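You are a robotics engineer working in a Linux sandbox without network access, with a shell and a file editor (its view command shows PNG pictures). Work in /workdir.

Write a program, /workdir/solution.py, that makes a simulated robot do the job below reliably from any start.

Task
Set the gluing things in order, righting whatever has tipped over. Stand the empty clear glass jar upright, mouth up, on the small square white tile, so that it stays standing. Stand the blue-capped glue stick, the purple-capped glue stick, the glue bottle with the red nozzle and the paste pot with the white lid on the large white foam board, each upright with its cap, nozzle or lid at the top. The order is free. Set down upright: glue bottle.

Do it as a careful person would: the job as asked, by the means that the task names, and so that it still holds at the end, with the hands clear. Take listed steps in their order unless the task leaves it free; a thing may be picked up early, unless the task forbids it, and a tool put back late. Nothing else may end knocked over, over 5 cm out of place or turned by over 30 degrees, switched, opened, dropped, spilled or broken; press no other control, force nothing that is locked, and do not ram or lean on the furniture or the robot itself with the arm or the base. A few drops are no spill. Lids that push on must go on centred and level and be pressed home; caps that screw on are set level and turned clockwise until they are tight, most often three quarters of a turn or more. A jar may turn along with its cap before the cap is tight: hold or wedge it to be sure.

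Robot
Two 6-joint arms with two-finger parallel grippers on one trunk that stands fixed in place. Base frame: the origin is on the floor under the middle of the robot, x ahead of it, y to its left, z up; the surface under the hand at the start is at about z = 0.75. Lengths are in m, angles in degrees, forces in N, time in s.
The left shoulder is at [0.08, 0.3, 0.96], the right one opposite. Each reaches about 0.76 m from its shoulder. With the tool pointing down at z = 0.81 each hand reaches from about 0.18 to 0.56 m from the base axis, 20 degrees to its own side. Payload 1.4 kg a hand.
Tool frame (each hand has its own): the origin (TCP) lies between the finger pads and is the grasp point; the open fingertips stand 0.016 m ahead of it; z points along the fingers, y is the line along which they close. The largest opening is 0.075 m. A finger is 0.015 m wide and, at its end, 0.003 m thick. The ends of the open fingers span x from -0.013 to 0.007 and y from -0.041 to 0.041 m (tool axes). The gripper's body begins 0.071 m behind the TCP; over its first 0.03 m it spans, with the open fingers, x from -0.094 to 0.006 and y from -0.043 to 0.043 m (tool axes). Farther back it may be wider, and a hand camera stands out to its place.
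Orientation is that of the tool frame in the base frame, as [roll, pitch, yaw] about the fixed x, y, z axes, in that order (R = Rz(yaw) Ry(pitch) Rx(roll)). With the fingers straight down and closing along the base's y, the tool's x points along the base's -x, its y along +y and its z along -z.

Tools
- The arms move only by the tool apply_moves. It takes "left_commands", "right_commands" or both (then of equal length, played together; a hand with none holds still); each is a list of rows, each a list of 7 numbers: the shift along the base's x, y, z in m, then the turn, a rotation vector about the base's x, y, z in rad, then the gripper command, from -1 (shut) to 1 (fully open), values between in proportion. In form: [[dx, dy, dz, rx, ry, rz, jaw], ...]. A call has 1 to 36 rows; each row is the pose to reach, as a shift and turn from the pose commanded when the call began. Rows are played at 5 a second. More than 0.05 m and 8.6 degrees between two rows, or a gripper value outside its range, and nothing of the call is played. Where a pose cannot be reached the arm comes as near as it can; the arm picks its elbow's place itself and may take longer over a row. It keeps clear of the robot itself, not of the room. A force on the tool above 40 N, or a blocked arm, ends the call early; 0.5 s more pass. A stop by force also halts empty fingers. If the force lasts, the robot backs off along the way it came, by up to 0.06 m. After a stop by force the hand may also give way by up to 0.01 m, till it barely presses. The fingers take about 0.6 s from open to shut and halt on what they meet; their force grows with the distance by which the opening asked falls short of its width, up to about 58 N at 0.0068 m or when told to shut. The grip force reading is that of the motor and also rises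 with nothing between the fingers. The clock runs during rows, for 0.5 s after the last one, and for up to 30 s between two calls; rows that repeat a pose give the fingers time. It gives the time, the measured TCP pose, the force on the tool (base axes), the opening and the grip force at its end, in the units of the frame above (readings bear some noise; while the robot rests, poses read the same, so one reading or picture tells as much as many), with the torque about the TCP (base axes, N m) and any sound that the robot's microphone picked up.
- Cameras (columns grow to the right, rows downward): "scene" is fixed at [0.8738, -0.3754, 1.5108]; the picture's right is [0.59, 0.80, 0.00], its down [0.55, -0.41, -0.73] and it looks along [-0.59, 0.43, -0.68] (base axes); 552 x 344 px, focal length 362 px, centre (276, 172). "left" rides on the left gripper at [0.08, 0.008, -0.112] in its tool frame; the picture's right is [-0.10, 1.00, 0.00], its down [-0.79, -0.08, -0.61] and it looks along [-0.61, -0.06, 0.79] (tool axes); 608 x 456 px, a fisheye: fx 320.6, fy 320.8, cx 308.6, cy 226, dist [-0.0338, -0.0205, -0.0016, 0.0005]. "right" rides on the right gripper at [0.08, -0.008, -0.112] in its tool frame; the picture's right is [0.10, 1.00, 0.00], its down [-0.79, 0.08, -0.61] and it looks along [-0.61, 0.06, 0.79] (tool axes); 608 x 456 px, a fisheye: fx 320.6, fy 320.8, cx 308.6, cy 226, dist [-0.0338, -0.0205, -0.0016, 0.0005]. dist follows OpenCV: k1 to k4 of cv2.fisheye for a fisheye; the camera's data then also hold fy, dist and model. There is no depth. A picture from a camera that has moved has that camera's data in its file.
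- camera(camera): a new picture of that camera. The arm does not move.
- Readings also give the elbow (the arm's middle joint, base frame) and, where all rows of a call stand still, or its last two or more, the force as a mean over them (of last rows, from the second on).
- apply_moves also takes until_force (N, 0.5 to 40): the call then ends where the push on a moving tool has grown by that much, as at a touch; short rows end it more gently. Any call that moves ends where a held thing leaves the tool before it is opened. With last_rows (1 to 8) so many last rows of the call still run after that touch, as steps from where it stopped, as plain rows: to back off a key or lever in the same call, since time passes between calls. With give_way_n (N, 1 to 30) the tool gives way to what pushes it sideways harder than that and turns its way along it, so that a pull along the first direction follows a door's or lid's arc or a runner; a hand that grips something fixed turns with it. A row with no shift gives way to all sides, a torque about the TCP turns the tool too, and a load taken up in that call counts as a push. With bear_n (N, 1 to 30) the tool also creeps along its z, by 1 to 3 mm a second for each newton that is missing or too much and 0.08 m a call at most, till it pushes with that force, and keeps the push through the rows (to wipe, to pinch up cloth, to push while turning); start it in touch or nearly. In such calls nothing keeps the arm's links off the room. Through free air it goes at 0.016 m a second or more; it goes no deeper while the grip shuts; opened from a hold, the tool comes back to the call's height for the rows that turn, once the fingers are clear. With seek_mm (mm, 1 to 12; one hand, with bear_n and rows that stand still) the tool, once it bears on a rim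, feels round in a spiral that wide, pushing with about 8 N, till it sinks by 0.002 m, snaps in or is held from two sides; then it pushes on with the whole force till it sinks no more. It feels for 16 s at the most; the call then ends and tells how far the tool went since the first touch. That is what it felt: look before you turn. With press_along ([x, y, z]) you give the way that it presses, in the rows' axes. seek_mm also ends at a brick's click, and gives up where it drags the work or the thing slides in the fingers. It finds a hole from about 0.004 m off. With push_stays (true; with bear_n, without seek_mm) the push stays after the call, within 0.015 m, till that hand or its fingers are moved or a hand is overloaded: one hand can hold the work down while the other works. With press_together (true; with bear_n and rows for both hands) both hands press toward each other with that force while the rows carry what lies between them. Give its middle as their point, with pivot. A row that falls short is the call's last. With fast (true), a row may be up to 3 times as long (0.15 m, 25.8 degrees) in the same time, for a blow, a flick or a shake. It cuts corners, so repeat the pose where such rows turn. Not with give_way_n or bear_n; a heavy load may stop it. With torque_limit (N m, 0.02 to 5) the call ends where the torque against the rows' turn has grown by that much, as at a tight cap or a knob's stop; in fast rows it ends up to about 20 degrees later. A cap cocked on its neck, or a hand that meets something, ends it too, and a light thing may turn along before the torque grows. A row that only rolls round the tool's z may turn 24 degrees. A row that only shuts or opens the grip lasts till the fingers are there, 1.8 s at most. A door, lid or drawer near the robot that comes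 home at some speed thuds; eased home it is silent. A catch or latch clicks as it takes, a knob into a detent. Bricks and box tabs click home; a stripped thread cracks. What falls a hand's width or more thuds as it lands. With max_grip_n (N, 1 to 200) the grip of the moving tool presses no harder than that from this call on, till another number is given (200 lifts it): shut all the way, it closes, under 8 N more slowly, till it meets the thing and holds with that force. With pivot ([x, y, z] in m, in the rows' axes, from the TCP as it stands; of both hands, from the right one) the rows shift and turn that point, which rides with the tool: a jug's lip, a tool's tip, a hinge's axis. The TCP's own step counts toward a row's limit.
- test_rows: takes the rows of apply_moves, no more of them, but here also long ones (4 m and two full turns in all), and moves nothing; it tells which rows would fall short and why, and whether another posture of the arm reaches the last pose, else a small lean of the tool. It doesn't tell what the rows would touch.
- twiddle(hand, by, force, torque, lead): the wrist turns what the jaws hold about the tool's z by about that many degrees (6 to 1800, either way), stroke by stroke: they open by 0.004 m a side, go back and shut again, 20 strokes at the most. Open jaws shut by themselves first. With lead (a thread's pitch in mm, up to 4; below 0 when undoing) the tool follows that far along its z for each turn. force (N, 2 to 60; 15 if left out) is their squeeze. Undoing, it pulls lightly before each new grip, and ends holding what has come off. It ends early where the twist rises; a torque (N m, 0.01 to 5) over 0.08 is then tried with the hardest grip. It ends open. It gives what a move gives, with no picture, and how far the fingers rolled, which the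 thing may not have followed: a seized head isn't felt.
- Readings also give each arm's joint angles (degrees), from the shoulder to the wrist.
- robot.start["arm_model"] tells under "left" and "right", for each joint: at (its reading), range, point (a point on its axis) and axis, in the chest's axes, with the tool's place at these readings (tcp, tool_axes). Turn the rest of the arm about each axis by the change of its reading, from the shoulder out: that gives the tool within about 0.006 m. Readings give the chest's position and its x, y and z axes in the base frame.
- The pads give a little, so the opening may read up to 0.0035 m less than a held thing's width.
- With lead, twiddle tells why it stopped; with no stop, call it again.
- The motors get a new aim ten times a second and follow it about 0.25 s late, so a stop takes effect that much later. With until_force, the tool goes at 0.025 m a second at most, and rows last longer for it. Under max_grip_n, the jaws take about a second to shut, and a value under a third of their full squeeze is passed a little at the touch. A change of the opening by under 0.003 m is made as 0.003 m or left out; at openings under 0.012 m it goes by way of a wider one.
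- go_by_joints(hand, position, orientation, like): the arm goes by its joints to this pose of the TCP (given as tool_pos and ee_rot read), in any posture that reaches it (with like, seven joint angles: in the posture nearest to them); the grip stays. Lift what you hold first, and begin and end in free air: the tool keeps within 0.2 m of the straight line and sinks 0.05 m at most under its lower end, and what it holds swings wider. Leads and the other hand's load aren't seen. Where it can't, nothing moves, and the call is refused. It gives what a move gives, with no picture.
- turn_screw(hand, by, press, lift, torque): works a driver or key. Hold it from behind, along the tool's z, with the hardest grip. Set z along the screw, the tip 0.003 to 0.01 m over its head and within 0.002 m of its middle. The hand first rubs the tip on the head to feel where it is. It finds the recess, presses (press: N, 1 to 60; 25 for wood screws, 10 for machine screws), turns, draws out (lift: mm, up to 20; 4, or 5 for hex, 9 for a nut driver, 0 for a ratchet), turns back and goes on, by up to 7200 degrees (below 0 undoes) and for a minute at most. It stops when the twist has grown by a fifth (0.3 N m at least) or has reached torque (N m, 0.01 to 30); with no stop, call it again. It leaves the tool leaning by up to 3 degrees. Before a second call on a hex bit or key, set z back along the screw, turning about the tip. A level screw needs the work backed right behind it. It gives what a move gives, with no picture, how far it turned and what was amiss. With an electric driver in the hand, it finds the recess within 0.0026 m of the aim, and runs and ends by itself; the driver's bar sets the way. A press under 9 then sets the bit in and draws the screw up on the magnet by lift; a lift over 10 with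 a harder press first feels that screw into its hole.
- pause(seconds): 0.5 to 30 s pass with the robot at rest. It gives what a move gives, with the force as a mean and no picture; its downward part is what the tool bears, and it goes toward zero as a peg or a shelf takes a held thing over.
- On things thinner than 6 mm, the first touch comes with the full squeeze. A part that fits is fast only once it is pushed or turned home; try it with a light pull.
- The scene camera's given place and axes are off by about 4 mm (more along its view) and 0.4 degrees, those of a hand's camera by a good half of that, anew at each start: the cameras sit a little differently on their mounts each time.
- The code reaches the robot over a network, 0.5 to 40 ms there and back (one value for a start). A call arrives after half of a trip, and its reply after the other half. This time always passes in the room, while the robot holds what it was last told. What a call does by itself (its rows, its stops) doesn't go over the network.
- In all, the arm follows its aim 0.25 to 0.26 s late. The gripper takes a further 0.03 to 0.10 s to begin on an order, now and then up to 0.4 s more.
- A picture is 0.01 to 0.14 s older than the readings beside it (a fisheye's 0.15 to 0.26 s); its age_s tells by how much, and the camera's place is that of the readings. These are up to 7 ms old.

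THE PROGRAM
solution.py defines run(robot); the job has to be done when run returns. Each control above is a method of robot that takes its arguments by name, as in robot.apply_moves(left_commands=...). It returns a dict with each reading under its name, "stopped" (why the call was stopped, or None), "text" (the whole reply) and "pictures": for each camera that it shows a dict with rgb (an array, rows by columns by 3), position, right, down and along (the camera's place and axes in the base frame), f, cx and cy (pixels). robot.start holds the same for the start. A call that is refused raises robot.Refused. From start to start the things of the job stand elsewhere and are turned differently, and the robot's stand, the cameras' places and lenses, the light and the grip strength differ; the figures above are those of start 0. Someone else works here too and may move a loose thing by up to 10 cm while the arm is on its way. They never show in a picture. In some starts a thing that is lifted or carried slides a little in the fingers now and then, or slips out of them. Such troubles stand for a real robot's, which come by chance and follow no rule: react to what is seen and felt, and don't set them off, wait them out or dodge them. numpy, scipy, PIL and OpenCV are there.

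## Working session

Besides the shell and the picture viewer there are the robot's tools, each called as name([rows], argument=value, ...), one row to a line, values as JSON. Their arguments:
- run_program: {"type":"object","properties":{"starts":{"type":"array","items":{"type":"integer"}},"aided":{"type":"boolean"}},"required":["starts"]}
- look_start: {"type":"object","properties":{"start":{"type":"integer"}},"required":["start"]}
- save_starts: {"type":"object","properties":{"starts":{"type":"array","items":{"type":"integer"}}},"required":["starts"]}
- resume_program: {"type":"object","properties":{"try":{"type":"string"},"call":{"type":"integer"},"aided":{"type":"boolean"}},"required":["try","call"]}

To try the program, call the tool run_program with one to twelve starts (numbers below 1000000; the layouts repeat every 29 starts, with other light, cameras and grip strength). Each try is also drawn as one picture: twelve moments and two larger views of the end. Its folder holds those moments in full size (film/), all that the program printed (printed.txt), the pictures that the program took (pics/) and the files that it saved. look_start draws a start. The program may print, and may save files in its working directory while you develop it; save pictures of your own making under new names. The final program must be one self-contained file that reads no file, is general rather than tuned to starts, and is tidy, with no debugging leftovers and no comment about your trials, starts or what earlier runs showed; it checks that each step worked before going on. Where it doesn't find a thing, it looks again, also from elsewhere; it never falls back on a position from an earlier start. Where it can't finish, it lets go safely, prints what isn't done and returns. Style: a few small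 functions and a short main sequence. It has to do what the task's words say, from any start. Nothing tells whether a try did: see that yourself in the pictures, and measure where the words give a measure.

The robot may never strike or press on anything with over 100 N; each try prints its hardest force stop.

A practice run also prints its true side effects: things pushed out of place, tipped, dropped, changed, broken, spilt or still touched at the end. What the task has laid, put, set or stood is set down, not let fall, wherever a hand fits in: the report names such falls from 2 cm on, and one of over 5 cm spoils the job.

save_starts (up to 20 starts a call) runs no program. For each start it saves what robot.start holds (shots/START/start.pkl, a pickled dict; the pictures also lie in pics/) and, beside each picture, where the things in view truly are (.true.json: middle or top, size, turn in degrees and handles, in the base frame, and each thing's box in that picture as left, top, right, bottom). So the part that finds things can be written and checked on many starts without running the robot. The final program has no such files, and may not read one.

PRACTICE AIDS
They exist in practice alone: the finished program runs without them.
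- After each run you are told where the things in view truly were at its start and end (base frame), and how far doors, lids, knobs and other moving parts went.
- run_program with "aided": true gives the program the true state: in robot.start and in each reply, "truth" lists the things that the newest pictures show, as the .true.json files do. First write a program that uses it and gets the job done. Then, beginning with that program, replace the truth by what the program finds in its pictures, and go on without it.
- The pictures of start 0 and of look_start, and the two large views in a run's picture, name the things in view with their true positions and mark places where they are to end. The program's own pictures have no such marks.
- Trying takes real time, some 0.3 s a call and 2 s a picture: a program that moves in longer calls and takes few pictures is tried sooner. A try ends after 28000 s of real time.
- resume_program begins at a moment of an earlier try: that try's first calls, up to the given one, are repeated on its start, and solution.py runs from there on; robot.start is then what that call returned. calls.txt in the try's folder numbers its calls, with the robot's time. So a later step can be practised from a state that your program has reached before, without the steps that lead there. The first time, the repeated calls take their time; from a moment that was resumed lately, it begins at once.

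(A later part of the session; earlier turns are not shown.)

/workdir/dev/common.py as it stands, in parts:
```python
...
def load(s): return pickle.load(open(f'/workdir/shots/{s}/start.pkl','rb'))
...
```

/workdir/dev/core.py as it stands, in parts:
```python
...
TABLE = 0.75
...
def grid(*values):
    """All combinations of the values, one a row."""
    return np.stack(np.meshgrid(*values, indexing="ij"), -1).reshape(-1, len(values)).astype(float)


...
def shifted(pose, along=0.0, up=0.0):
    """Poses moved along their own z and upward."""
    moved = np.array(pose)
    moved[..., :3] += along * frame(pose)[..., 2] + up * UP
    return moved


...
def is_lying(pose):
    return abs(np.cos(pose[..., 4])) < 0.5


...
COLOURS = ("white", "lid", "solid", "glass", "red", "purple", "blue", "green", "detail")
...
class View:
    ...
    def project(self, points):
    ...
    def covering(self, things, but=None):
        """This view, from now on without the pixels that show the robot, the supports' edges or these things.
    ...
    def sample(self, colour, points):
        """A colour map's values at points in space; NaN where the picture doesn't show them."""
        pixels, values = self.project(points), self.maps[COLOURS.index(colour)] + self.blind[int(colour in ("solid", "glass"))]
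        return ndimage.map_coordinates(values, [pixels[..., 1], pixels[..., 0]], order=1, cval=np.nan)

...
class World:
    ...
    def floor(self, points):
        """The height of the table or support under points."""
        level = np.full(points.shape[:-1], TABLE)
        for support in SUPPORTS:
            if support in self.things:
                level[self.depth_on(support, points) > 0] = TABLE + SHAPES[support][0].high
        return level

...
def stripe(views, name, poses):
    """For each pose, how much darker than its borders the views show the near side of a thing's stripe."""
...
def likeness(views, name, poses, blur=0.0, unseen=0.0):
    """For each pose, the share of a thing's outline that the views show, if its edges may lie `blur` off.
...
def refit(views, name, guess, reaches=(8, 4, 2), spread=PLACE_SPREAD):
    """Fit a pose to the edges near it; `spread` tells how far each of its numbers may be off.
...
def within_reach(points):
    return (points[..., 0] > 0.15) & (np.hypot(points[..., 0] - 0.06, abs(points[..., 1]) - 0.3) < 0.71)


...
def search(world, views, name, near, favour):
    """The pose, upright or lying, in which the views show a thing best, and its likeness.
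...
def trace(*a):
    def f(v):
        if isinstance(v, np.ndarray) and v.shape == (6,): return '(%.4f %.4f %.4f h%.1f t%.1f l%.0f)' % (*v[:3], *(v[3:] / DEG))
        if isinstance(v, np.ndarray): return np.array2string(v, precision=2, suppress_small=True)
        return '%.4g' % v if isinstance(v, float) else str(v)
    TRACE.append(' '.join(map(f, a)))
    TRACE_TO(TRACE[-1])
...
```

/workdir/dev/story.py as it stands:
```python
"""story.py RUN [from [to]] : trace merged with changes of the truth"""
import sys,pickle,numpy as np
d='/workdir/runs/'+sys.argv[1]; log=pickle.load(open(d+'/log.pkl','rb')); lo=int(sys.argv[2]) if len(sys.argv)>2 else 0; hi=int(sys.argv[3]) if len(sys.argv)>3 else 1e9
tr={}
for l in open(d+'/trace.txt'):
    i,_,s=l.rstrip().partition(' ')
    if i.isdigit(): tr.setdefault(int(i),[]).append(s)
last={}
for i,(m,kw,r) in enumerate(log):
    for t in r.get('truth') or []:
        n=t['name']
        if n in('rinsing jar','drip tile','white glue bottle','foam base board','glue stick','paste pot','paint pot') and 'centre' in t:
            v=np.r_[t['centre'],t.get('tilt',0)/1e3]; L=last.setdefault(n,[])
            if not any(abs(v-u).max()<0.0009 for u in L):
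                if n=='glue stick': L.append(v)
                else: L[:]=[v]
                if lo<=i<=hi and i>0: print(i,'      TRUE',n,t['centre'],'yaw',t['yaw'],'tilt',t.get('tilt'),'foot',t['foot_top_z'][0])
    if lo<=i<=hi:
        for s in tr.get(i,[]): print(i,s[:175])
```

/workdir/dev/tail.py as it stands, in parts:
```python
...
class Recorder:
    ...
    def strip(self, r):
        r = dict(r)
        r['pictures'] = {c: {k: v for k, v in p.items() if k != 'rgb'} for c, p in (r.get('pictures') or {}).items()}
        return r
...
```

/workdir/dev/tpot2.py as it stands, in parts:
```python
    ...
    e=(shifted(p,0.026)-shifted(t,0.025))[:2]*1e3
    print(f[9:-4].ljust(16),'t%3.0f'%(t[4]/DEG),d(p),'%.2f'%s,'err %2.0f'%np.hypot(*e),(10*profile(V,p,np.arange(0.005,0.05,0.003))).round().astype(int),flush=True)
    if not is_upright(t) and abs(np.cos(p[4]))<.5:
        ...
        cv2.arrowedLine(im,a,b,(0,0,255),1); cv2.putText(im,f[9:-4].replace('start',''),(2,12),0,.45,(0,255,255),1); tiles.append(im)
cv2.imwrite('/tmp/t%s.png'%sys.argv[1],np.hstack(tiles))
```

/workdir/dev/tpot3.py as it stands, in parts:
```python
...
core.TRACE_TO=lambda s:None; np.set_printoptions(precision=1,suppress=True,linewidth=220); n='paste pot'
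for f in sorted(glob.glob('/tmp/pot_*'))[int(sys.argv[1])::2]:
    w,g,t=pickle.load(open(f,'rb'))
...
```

```bash
cd /workdir/dev; cat > placed.py <<'E'
import sys,glob,re,numpy as np
R={}
for d in sorted(sum([glob.glob('/workdir/runs/%s*'%a) for a in sys.argv[1:]],[])):
    T=[l.rstrip().split(' ',1) for l in open(d+'/trace.txt')]; T=[a[1] for a in T if a[0].isdigit() and len(a)>1 and not a[1].startswith('settle')]
    for a,b in zip(T,T[1:]):
        if a.startswith('lower') and b.startswith('sight'):
            P=[np.array([float(x.lstrip('htl')) for x in g.split()]) for g in re.findall(r'\((.*?)\)',b)]
            n=b.split()[1]+('' if abs(P[0][4])<10 else ' lying'); R.setdefault(n,[]).append((np.linalg.norm((P[0]-P[1])[:2])*1e3,float(b.split()[-1]),-float(a.strip(']').split()[-1].strip('['))))
for n,v in R.items():
    v=np.array(v); print(n,len(v),'off',np.sort(v[:,0])[-6:].round(),'score',np.sort(v[:,1])[:5].round(2),'lowered',np.percentile(v[:,2],[0,10,50,90,100]).round())
E
python placed.py 013 015 016 018; python story.py 019_start19 100 330 | grep -v -e settle -e "mouth 0$" -e "search [tj]" -e "search board" -e "search paint" -e lower | cut -c1-170 | awk 'NR<70'
```

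```text
blue 30 off [5. 5. 7. 7. 7. 8.] score [0.45 0.49 0.54 0.55 0.56] lowered [41. 41. 43. 44. 46.]
purple 30 off [6. 6. 6. 7. 7. 9.] score [0.41 0.5  0.54 0.55 0.56] lowered [40. 41. 42. 44. 44.]
paste 30 off [ 9.  9.  9. 12. 14. 16.] score [0.28 0.29 0.37 0.38 0.4 ] lowered [37. 38. 40. 42. 45.]
bottle 30 off [ 8.  9.  9. 10. 10. 12.] score [0.44 0.5  0.55 0.56 0.57] lowered [38. 39. 40. 42. 43.]
jar lying 31 off [4. 4. 5. 5. 5. 8.] score [0.46 0.51 0.52 0.66 0.74] lowered [38. 40. 42. 46. 47.]
jar 33 off [12. 13. 13. 13. 15. 21.] score [0.16 0.31 0.34 0.35 0.39] lowered [22. 34. 40. 42. 57.]
100       TRUE glue stick [0.55, -0.13, 0.832] yaw -89.0 tilt 0 foot 0.803
101       TRUE glue stick [0.551, -0.129, 0.832] yaw -89.0 tilt 0 foot 0.803
102       TRUE glue stick [0.548, -0.13, 0.829] yaw -89.0 tilt 0 foot 0.8
104 slide purple stick 0 1.006 0.8058 0.3557
104 held purple stick (0.5481 -0.1302 0.7897 h29.9 t0.1 l0) 19.2
105       TRUE glue stick [0.415, -0.185, 0.835] yaw -44.0 tilt 0 foot 0.806
105 STAGE purple stick [1569.68 1859.47 3647.49    0.98]
106       TRUE glue stick [0.419, -0.189, 0.842] yaw -60.0 tilt 61 foot 0.816
107       TRUE glue stick [0.389, -0.22, 0.765] yaw -69.0 tilt 90 foot 0.751
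111 TROUBLE staged
130 search blue stick True 0 (0.4168 -0.2562 0.7550 h57.6 t0.0 l-0) [1.01 0.85 0.08 0.05 0.02 0.42 0.39 0.39 0.28]
130 search purple stick True 5 (0.4281 -0.2045 0.7650 h201.4 t90.0 l-0) [0.25 0.38 0.2  0.24 0.1  0.8  0.73 0.8  0.73]
130 plan paste pot left 4.183 (0.3906 0.0192 0.7780 h-75.0 t135.0 l0) (0.3413 -0.1795 0.7830 h-75.0 t135.0 l0)
134 search paste pot True 0 (0.3911 0.0201 0.7500 h20.3 t0.0 l-0) [ 0.72 -0.07  0.46  0.2   0.02  0.04  0.01  0.21  0.26]
136 sight paste pot (0.3906 0.0192 0.7500 h-75.0 t0.0 l0) (0.3926 0.0150 0.7481 h-75.0 t0.0 l-0) 0.7235
140 sight paste pot (0.3926 0.0150 0.7500 h-75.0 t0.0 l-0) (0.3917 0.0159 0.7489 h-75.0 t-0.0 l-0) 0.6289
143 sight paste pot (0.3917 0.0159 0.7500 h-75.0 t-0.0 l-0) (0.3917 0.0159 0.7489 h-75.0 t-0.0 l-0) 0.3202
144       TRUE paste pot [0.391, 0.019, 0.775] yaw -90.0 tilt 0 foot 0.75
144 grip paste pot 0.0496
147       TRUE paste pot [0.387, 0.022, 0.807] yaw -90.0 tilt 1 foot 0.781
148       TRUE paste pot [0.391, 0.02, 0.814] yaw -89.0 tilt 1 foot 0.789
148 STAGE paste pot [2258.   3962.66    1.61 2721.89]
149       TRUE paste pot [0.393, 0.021, 0.82] yaw -83.0 tilt 61 foot 0.78
150       TRUE white glue bottle [0.514, 0.009, 0.837] yaw 6.0 tilt 0 foot 0.75
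150       TRUE paste pot [0.445, -0.003, 0.776] yaw -104.0 tilt 90 foot 0.747
154 TROUBLE staged
180 search bottle True 0 (0.5140 0.0091 0.7500 h95.6 t0.0 l-0) [0.77 0.62 0.61 0.58 0.2  0.25 0.24 0.25 0.22]
180 search paste pot True 1 (0.4450 -0.0015 0.7500 h-6.7 t-0.0 l0) [ 0.17  0.37  0.17  0.14 -0.13  0.16  0.16  0.12  0.1 ]
203 search paste pot True 1 (0.4462 -0.0058 0.7500 h-4.1 t0.0 l0) [ 0.18  0.41  0.13  0.17 -0.1   0.21  0.2   0.14  0.1 ]
223 search paste pot False 3 (0.6515 0.4140 0.7500 h0.0 t0.0 l0) [0.2  0.21 0.19 0.36 0.26 0.31 0.28 0.31 0.27]
243 search paste pot False 6 (0.7278 0.3650 0.7760 h281.0 t90.0 l0) [0.22 0.3  0.21 0.16 0.2  0.24 0.33 0.18 0.17]
243 plan bottle left 1.838 (0.5140 0.0091 0.9000 h-84.4 t135.0 l0) (0.3814 -0.1096 0.9050 h-75.0 t135.0 l0)
247 search bottle True 0 (0.5147 0.0063 0.7500 h94.2 t0.0 l-0) [1.07 0.64 0.64 0.52 0.63 0.35 0.34 0.22 0.32]
249 sight bottle (0.5140 0.0091 0.7500 h-84.4 t-0.0 l0) (0.5144 0.0101 0.7518 h-84.4 t-0.0 l0) 0.6668
257 sight bottle (0.5144 0.0101 0.7500 h-84.4 t-0.0 l0) (0.5148 0.0096 0.7516 h-84.4 t-0.0 l0) 0.6781
263 sight bottle (0.5148 0.0096 0.7500 h-84.4 t-0.0 l0) (0.5151 0.0066 0.7503 h-84.4 t-0.0 l0) 0.7239
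267       TRUE white glue bottle [0.515, 0.008, 0.838] yaw 6.0 tilt 1 foot 0.75
267 grip bottle 0.0287
270       TRUE white glue bottle [0.507, 0.014, 0.863] yaw 6.0 tilt 3 foot 0.773
270       TRUE paste pot [0.441, -0.019, 0.776] yaw 87.0 tilt 90 foot 0.74
271       TRUE white glue bottle [0.516, 0.01, 0.874] yaw 6.0 tilt 1 foot 0.786
272       TRUE white glue bottle [0.517, 0.01, 0.873] yaw 6.0 tilt 1 foot 0.785
273       TRUE white glue bottle [0.514, 0.008, 0.869] yaw 6.0 tilt 1 foot 0.781
274       TRUE white glue bottle [0.514, 0.008, 0.872] yaw 6.0 tilt 1 foot 0.784
275       TRUE white glue bottle [0.516, 0.007, 0.873] yaw 6.0 tilt 1 foot 0.785
277 slide bottle 0 1.148 0.9484 0.3221
277 held bottle (0.5188 0.0056 0.7873 h-84.9 t-0.1 l0) 28.7
278       TRUE white glue bottle [0.379, -0.103, 0.879] yaw 16.0 tilt 2 foot 0.79
278       TRUE paste pot [0.369, -0.037, 0.776] yaw 66.0 tilt 90 foot 0.74
279       TRUE white glue bottle [0.379, -0.11, 0.881] yaw 15.0 tilt 0 foot 0.793
281 slide bottle 0 1.064 0.8641 0.2592
281 held bottle (0.3825 -0.1111 0.7944 h-75.0 t-0.2 l0) 28.7
281 sight board (0.3813 -0.1796 0.7500 h-0.1 t0.0 l-0) (0.3839 -0.1862 0.7517 h-0.1 t0.0 l-0) 0.4723
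282       TRUE white glue bottle [0.381, -0.113, 0.887] yaw 16.0 tilt 0 foot 0.799
283       TRUE white glue bottle [0.382, -0.113, 0.882] yaw 16.0 tilt 1 foot 0.794
284       TRUE white glue bottle [0.382, -0.114, 0.855] yaw 16.0 tilt 1 foot 0.766
285       TRUE white glue bottle [0.382, -0.113, 0.85] yaw 16.0 tilt 1 foot 0.762
286       TRUE white glue bottle [0.381, -0.114, 0.846] yaw 16.0 tilt 1 foot 0.758
287       TRUE white glue bottle [0.383, -0.115, 0.844] yaw 15.0 tilt 0 foot 0.756
288       TRUE white glue bottle [0.384, -0.117, 0.843] yaw 16.0 tilt 0 foot 0.755
289       TRUE white glue bottle [0.384, -0.117, 0.842] yaw 16.0 tilt 0 foot 0.755
294 sight bottle (0.3814 -0.1096 0.7550 h-75.0 t0.0 l0) (0.3864 -0.1152 0.7560 h-75.0 t-0.0 l0) 0.7032
294 plan jar left 13.49 (0.5480 0.2396 0.7830 h1.5 t155.0 l0) (0.4926 0.0503 0.7830 h-75.0 t155.0 l0)
299 sight jar (0.4980 0.2384 0.7830 h1.5 t90.0 l0) (0.4993 0.2411 0.7831 h1.2 t90.0 l-0) 0.809
302 sight jar (0.4993 0.2411 0.7830 h1.2 t90.0 l-0) (0.4997 0.2412 0.7832 h1.2 t90.0 l-0) 0.7701
310 sight jar (0.4997 0.2412 0.7830 h1.2 t90.0 l-0) (0.4992 0.2410 0.7837 h1.4 t90.0 l-0) 0.619
312       TRUE rinsing jar [0.54, 0.242, 0.783] yaw -88.0 tilt 91 foot 0.749
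312 grip jar 0.0658
313       TRUE rinsing jar [0.54, 0.241, 0.783] yaw -88.0 tilt 91 foot 0.749
```

View /workdir/runs/019_start19/film.png

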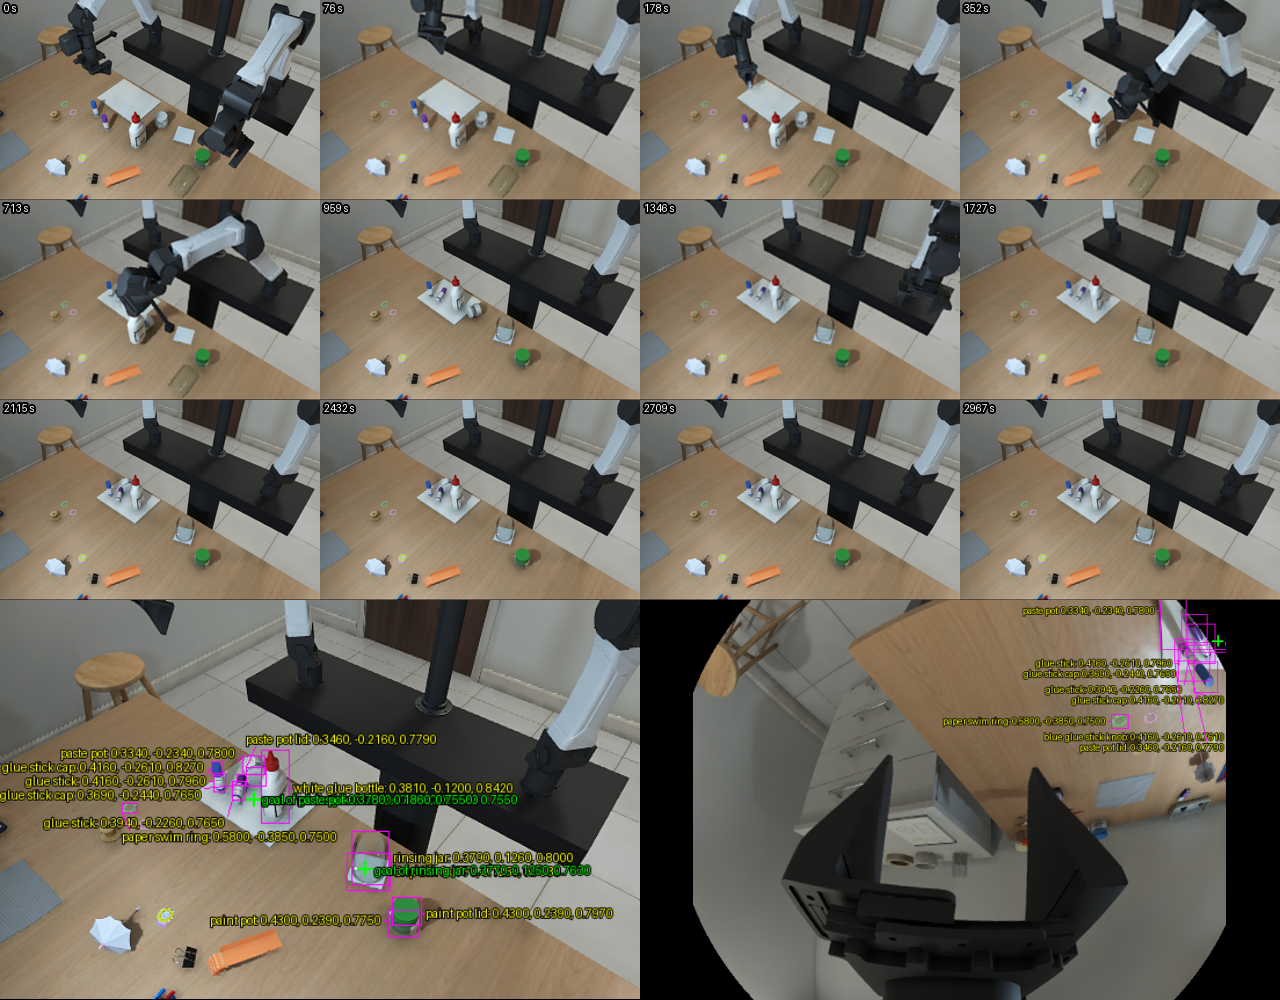

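```bash
cd /workdir/dev; python potsets.py 019_start19 > /tmp/o0 2>&1 & python potsets.py 019_start9 > /tmp/o1 2>&1; wait; cat /tmp/o0 /tmp/o1; cat > tpot5.py <<'E'
"""lying pot sets: score of the true pose by its parts, against what the search finds"""
from replay import *
core.TRACE_TO=lambda s:None; np.set_printoptions(precision=2,suppress=True,linewidth=220); n='paste pot'; tiles=[]
for f in sorted(glob.glob('/tmp/pot_*'))[int(sys.argv[1])::2]:
    w,g,t=pickle.load(open(f,'rb'))
    if not is_lying(t): continue
    p,s=search(w,g,n,True,0); V=[v.covering(w.things,but=n) for v in g]; c=shifted(t,0.025); c[2]=w.floor(c[:3])+0.026; c[4]=np.pi/2
    T=[refit(V,n,shifted(c+[0,0,0,k*np.pi,0,0],-0.025)) for k in (0,1)]; U=refit(V,n,np.r_[c[:2],c[2]-0.026,0,0,0])
    e=(shifted(p,0.026)-c)[:2]*1e3
    print(f[9:-4].ljust(16),len(g),'on ' if c[2]>0.778 else 'off',d(c),'found',d(p),'%.2f'%s,'err %2.0f'%np.hypot(*e),'true/flipped/upright',likeness(V,n,np.array(T+[U])),'stripe',stripe(V,n,np.array(T+[U])),flush=True)
    row=[]
    for v in sorted(g,key=lambda v:np.linalg.norm(v.eye-c[:3])+5*(not np.isfinite(v.sample('solid',c[None,:3])).all()))[:3]:
        u=v.project(c[:3]); r=0.06*v.focal[0]/np.linalg.norm(c[:3]-v.eye); M=np.array([[65/r,0,65-65/r*u[0]],[0,65/r,65-65/r*u[1]]])
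        row.append(cv2.warpAffine(v.rgb[:,:,::-1].copy(),M,(130,130),flags=cv2.INTER_CUBIC))
        if len(row)==1: cv2.putText(row[0],f[9:-4].replace('start',''),(2,12),0,.45,(0,255,255),1); row.append(cv2.cvtColor((cv2.warpAffine(np.nan_to_num(v.maps[2]+v.blind[1],nan=0.3),M,(130,130))*190).clip(0,255).astype(np.uint8),cv2.COLOR_GRAY2BGR))
    tiles.append(np.vstack(row))
cv2.imwrite('/tmp/t%s.png'%sys.argv[1],np.hstack(tiles))
E
python tpot5.py 0 > /tmp/o0 & python tpot5.py 1 > /tmp/o1; wait; cat /tmp/o0 /tmp/o1 | sort | cut -c1-230; python -c "
import cv2,numpy as np
a,b=cv2.imread('/tmp/t0.png'),cv2.imread('/tmp/t1.png'); W=max(a.shape[1],b.shape[1])
cv2.imwrite('/workdir/view/c.png',np.vstack([cv2.copyMakeBorder(i,0,4,0,W-i.shape[1],0) for i in (a,b)]))"
```

```text
019_start19 6 46 11 (0.390 0.019 0.750 h0 t0 l0)
019_start19 158 180 6 (0.421 0.003 0.776 h-14 t90 l0)
019_start19 412 422 4 (0.392 -0.047 0.776 h156 t90 l0)
019_start19 505 519 4 (0.331 -0.168 0.782 h260 t94 l0)
019_start19 582 592 4 (0.331 -0.168 0.782 h260 t94 l0)
019_start19 840 854 4 (0.344 -0.211 0.782 h246 t94 l0)
019_start19 910 923 4 (0.344 -0.211 0.782 h246 t94 l0)
019_start9 6 44 11 (0.340 -0.003 0.750 h0 t0 l0)
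019_start9 231 253 6 (0.402 0.044 0.778 h40 t94 l0)
019_start9 275 292 6 (0.402 0.044 0.778 h40 t94 l0)
019_start9 344 367 6 (0.331 0.163 0.776 h256 t92 l0)
019_start9 519 544 6 (0.331 0.163 0.776 h256 t92 l0)
019_start9 592 615 6 (0.333 0.156 0.776 h-75 t92 l0)
019_start9 675 689 4 (0.292 -0.276 0.755 h102 t0 l0)
014_start16_198  6 off (0.485 -0.100 0.776 h-27 t90 l0) found (0.464 -0.090 0.776 h339 t90 l0) 0.70 err  3 true/flipped/upright [0.68 0.63 0.59] stripe [0.37 0.15 0.14]
014_start16_504  4 on  (0.370 -0.313 0.781 h214 t90 l0) found (0.425 -0.283 0.781 h257 t90 l0) 0.21 err 49 true/flipped/upright [0.19 0.3  0.19] stripe [ 0.41  0.32 -0.12]
014_start16_554  4 on  (0.370 -0.313 0.781 h214 t90 l0) found (0.397 -0.279 0.755 h0 t0 l0) 0.35 err 44 true/flipped/upright [0.22 0.17 0.2 ] stripe [ 0.06  0.05 -0.08]
014_start19_240  6 off (0.507 -0.039 0.776 h99 t90 l0) found (0.503 -0.015 0.776 h274 t90 l0) 0.70 err  3 true/flipped/upright [0.58 0.65 0.49] stripe [-0.05  0.2   0.  ]
014_start19_304  4 off (0.507 -0.039 0.776 h99 t90 l0) found (0.521 -0.038 0.750 h0 t0 l0) 0.40 err 14 true/flipped/upright [0.3  0.29 0.36] stripe [-0.17 -0.08  0.01]
014_start19_488  4 off (0.500 -0.064 0.776 h116 t90 l0) found (0.492 -0.039 0.776 h294 t90 l0) 0.58 err  2 true/flipped/upright [0.52 0.57 0.36] stripe [-0.19 -0.1  -0.03]
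014_start19_612  4 off (0.500 -0.064 0.776 h116 t90 l0) found (0.510 -0.089 0.776 h109 t90 l0) 0.55 err  2 true/flipped/upright [0.54 0.55 0.34] stripe [-0.16 -0.13  0.03]
015_start26_167  6 off (0.504 0.104 0.776 h32 t90 l0) found (0.486 0.092 0.776 h32 t90 l0) 0.64 err  5 true/flipped/upright [0.64 0.64 0.55] stripe [ 0.08  0.17 -0.01]
017_start19_195  6 off (0.398 0.003 0.776 h-84 t90 l0) found (0.394 0.027 0.776 h279 t90 l0) 0.90 err  2 true/flipped/upright [0.9  0.69 0.44] stripe [ 0.67  0.06 -0.07]
017_start19_253  6 off (0.395 0.078 0.776 h-66 t90 l0) found (0.395 0.055 0.782 h93 t90 l0) 0.46 err  3 true/flipped/upright [0.47 0.59 0.32] stripe [-0.23  0.03 -0.07]
017_start19_377  6 off (0.395 0.078 0.776 h-66 t90 l0) found (0.394 0.051 0.782 h89 t90 l0) 0.54 err  1 true/flipped/upright [0.55 0.71 0.41] stripe [ 0.09  0.66 -0.13]
017_start19_447  6 off (0.438 0.040 0.776 h243 t90 l0) found (0.460 0.045 0.776 h195 t90 l0) 0.62 err  4 true/flipped/upright [0.39 0.26 0.35] stripe [ 0.15 -0.33  0.1 ]
017_start19_603  6 off (0.437 0.040 0.776 h217 t90 l0) found (0.460 0.045 0.776 h195 t90 l0) 0.72 err  3 true/flipped/upright [0.69 0.57 0.42] stripe [ 0.25 -0.06  0.14]
017_start19_722  6 off (0.433 0.019 0.776 h17 t90 l0) found (0.456 0.025 0.776 h198 t90 l0) 0.69 err  2 true/flipped/upright [0.53 0.69 0.46] stripe [-0.19  0.23  0.15]
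017_start19_743  9 off (0.433 0.019 0.776 h17 t90 l0) found (0.457 0.024 0.776 h197 t90 l0) 0.74 err  3 true/flipped/upright [0.66 0.74 0.48] stripe [-0.13  0.15  0.17]
017_start9_234   6 off (0.375 -0.044 0.776 h124 t90 l0) found (0.371 -0.024 0.776 h281 t90 l0) 0.86 err  5 true/flipped/upright [0.68 0.87 0.32] stripe [0.19 0.75 0.02]
017_start9_319   6 off (0.375 -0.044 0.776 h124 t90 l0) found (0.369 -0.021 0.776 h283 t90 l0) 0.78 err  3 true/flipped/upright [0.61 0.78 0.36] stripe [-0.09  0.36 -0.  ]
019_start19_158  6 off (0.445 -0.003 0.776 h-14 t90 l0) found (0.420 0.002 0.776 h346 t90 l0) 0.65 err  1 true/flipped/upright [0.66 0.68 0.36] stripe [0.14 0.27 0.07]
019_start19_412  4 off (0.369 -0.037 0.776 h156 t90 l0) found (0.348 -0.028 0.776 h343 t90 l0) 0.51 err  4 true/flipped/upright [0.41 0.5  0.36] stripe [-0.04  0.32  0.01]
019_start19_505  4 on  (0.327 -0.193 0.781 h260 t90 l0) found (0.357 -0.245 0.781 h119 t90 l0) 0.24 err 34 true/flipped/upright [0.18 0.18 0.22] stripe [ 0.05 -0.06 -0.05]
019_start19_582  4 on  (0.327 -0.193 0.781 h260 t90 l0) found (0.355 -0.169 0.781 h302 t90 l0) 0.44 err 41 true/flipped/upright [0.19 0.28 0.4 ] stripe [-0.01  0.    0.  ]
019_start19_840  4 on  (0.334 -0.234 0.781 h246 t90 l0) found (0.313 -0.263 0.781 h78 t90 l0) 0.25 err 16 true/flipped/upright [0.24 0.14 0.16] stripe [0.18 0.29 0.01]
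019_start19_910  4 on  (0.334 -0.234 0.781 h246 t90 l0) found (0.391 -0.200 0.781 h263 t90 l0) 0.21 err 54 true/flipped/upright [0.28 0.14 0.23] stripe [0.4  0.22 0.06]
019_start9_231   6 off (0.421 0.060 0.776 h40 t90 l0) found (0.403 0.044 0.776 h39 t90 l0) 0.91 err  2 true/flipped/upright [0.91 0.75 0.67] stripe [0.7  0.16 0.12]
019_start9_275   6 off (0.421 0.060 0.776 h40 t90 l0) found (0.399 0.043 0.776 h37 t90 l0) 0.74 err  2 true/flipped/upright [0.74 0.61 0.49] stripe [ 0.2  -0.1  -0.06]
019_start9_344   6 off (0.325 0.139 0.776 h256 t90 l0) found (0.332 0.159 0.776 h256 t90 l0) 0.98 err  6 true/flipped/upright [0.98 0.79 0.49] stripe [0.68 0.21 0.17]
019_start9_519   6 off (0.325 0.139 0.776 h256 t90 l0) found (0.329 0.161 0.776 h258 t90 l0) 0.94 err  4 true/flipped/upright [0.93 0.77 0.63] stripe [0.69 0.21 0.09]
019_start9_592   6 off (0.339 0.132 0.776 h-75 t90 l0) found (0.335 0.153 0.776 h284 t90 l0) 0.90 err  4 true/flipped/upright [0.9  0.75 0.45] stripe [0.71 0.26 0.09]
```

View /workdir/view/c.png

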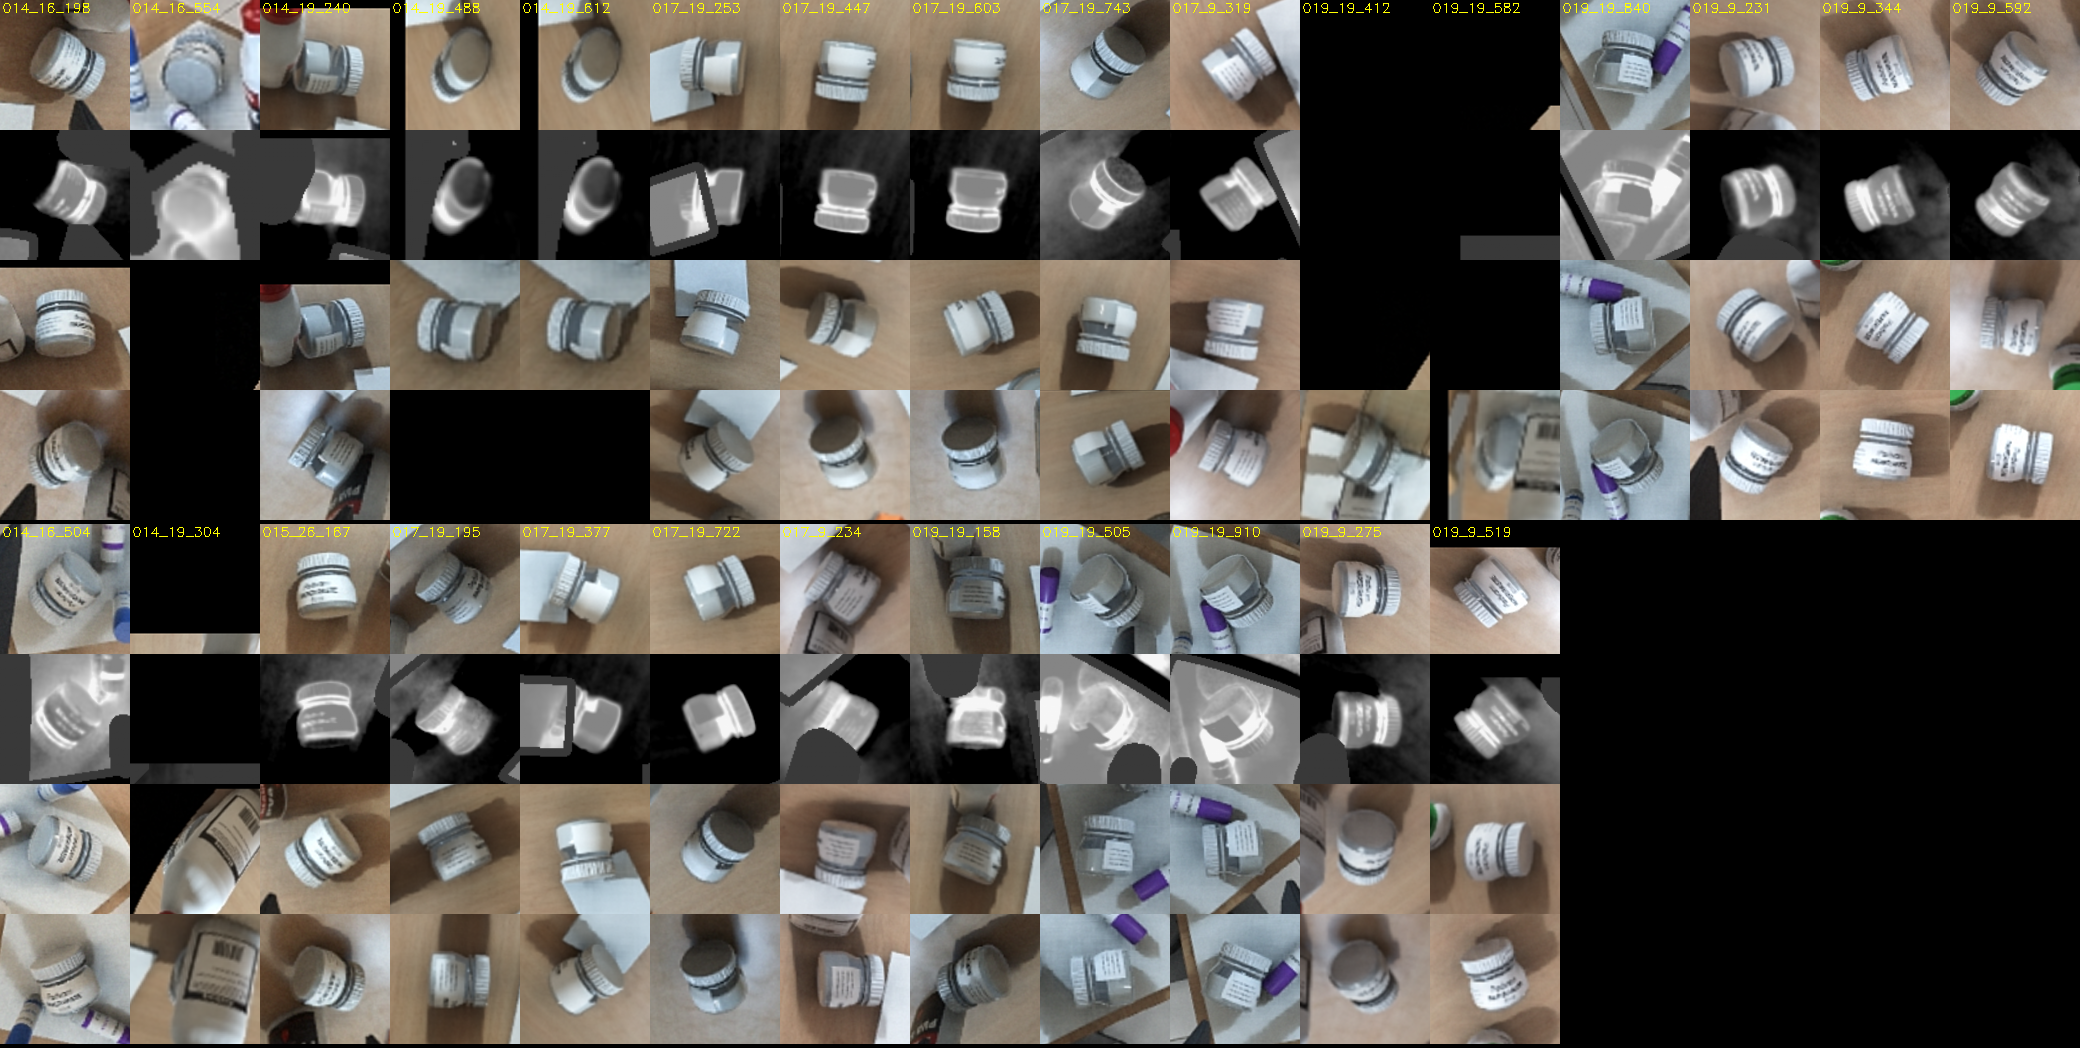

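```bash
cd /workdir/dev; cat > tpot6.py <<'E'
"""rank of the true place among coarse places, by cue"""
from replay import *
core.TRACE_TO=lambda s:None; np.set_printoptions(precision=2,suppress=True,linewidth=220); n='paste pot'
from scipy import ndimage
def samp(v,m,pts):
    px=v.project(pts); return ndimage.map_coordinates(m+v.blind[1],[px[...,1],px[...,0]],order=1,cval=np.nan)
for f in sorted(glob.glob('/tmp/pot_*'))[int(sys.argv[1])::2]:
    w,g,t=pickle.load(open(f,'rb'))
    V=[v.covering(w.things,but=n) for v in g]; c=shifted(t,0.025)[:3]
    o=np.arange(-.6,.6,.0072); P=grid(.4+o,o,TABLE); P=P[within_reach(P)]; P[:,2]=w.floor(P)+0.026
    near=np.linalg.norm(P[:,:2]-c[:2],axis=1)<0.006; around=grid([-1,0,1],[-1,0,1],0)*0.4*0.024; out=[]
    M=lambda v,k:v.maps[COLOURS.index(k)]
    B=lambda v,s:cv2.GaussianBlur(abs(M(v,'detail')),(0,0),s)
    for cue in (lambda v:M(v,'lid'),lambda v:M(v,'solid'),lambda v:M(v,'white')*abs(M(v,'detail')),lambda v:M(v,'white')*B(v,2),lambda v:M(v,'solid')*B(v,2),lambda v:M(v,'white')*B(v,2)**2,lambda v:cv2.GaussianBlur(M(v,'white'),(0,0),2)*B(v,2)):
        col=np.array([samp(v,cue(v),P[:,None]+around) for v in V]); col=np.nansum(col,(0,2))/(np.isfinite(col).sum((0,2))+4)
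        out.append((col>col[near].max()).sum())
    print(f[9:-4].ljust(16),len(g),'LIE' if is_lying(t) else 'up ','on ' if w.floor(c)>TABLE else 'off',np.array(out),flush=True)
E
python tpot6.py 0 > /tmp/o0 & python tpot6.py 1 > /tmp/o1; wait; cat /tmp/o0 /tmp/o1 | sort -k3,4 | cut -c1-130
```

```text
014_start16_198  6 LIE off [734 315 116  91 373  95  91]
014_start19_240  6 LIE off [849  34 208 209  20 182 214]
014_start19_304  4 LIE off [8055 5026 4946 5248 1799 3240 3838]
014_start19_488  4 LIE off [3335 1231  377  394  386  228  380]
014_start19_612  4 LIE off [3294 1225  387  379  369  222  357]
015_start26_167  6 LIE off [498 662  14  14 219  14  14]
017_start19_195  6 LIE off [1326   21  316  248    5  235  254]
017_start19_253  6 LIE off [729 716 139 134 296 137 122]
017_start19_377  6 LIE off [534 768 192 167 183 155 160]
017_start19_447  6 LIE off [392 274  89 124  55 124 110]
017_start19_603  6 LIE off [178 282  89  91  43 113  92]
017_start19_722  6 LIE off [542  66 183 173  10 145 184]
017_start19_743  9 LIE off [575  68  49  56   3  42  48]
017_start9_234   6 LIE off [2395  632  393  474  265  339  480]
017_start9_319   6 LIE off [300 358  13  10 212  53  10]
019_start19_158  6 LIE off [5119   40 1167 1246  119  978 1264]
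019_start19_412  4 LIE off [2813 1021  343  343  306  175  338]
019_start9_231   6 LIE off [ 201 1235    1    1  322    2    1]
019_start9_275   6 LIE off [367 917  53  54 365  63  41]
019_start9_344   6 LIE off [ 264 1133    2    2  161    2    2]
019_start9_519   6 LIE off [367 502   6   9  81   6   7]
019_start9_592   6 LIE off [137 889   8   6 178   6   6]
014_start16_504  4 LIE on  [302 483  27  22 259  19  11]
014_start16_554  4 LIE on  [ 210 1128  285  408  843  668  469]
019_start19_505  4 LIE on  [373 375  38  51 200  44  47]
019_start19_582  4 LIE on  [4798 1027 2097 1917  586 1558 1882]
019_start19_840  4 LIE on  [330 638  36  30 319  34  24]
019_start19_910  4 LIE on  [312 469  19  23 116  24  20]
014_start16_6    11 up  off [3501  786  503  481  168  362  423]
014_start19_6    11 up  off [2009  593  148  149   31  134  149]
015_start26_219  4 up  off [ 424  723  628  515 1068  505  500]
015_start26_6    11 up  off [719 624  54  57 213  52  45]
016_start23_158  6 up  off [1764  555  445  472  251  530  496]
016_start23_6    11 up  off [1123 1451  136  122  267  112  122]
017_start16_190  6 up  off [398 180 565 457 756 674 494]
017_start16_6    11 up  off [3534  773  543  464  140  334  414]
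017_start19_6    11 up  off [2665  725  179  180   40  131  141]
017_start9_469   6 up  off [ 391 1318 1421 1331 1831 1110 1349]
017_start9_546   6 up  off [ 121  763  546  583 1276  570  645]
017_start9_6     11 up  off [2599  477  337  336   95  225  248]
019_start19_6    11 up  off [2684  759  207  192   54  141  159]
019_start9_6     11 up  off [2581  478  398  346  101  235  265]
015_start26_435  9 up  on  [387 426 249 264 476 213 243]
016_start23_394  9 up  on  [ 321 2429 1222 1149 2249 1081 1176]
017_start16_392  9 up  on  [ 274 1212  922  871 2576 1154  899]
017_start9_638   9 up  on  [194 935 112  59 708  67  65]
019_start9_675   4 up  on  [  97 1457 1003  949 2011  744  893]
```

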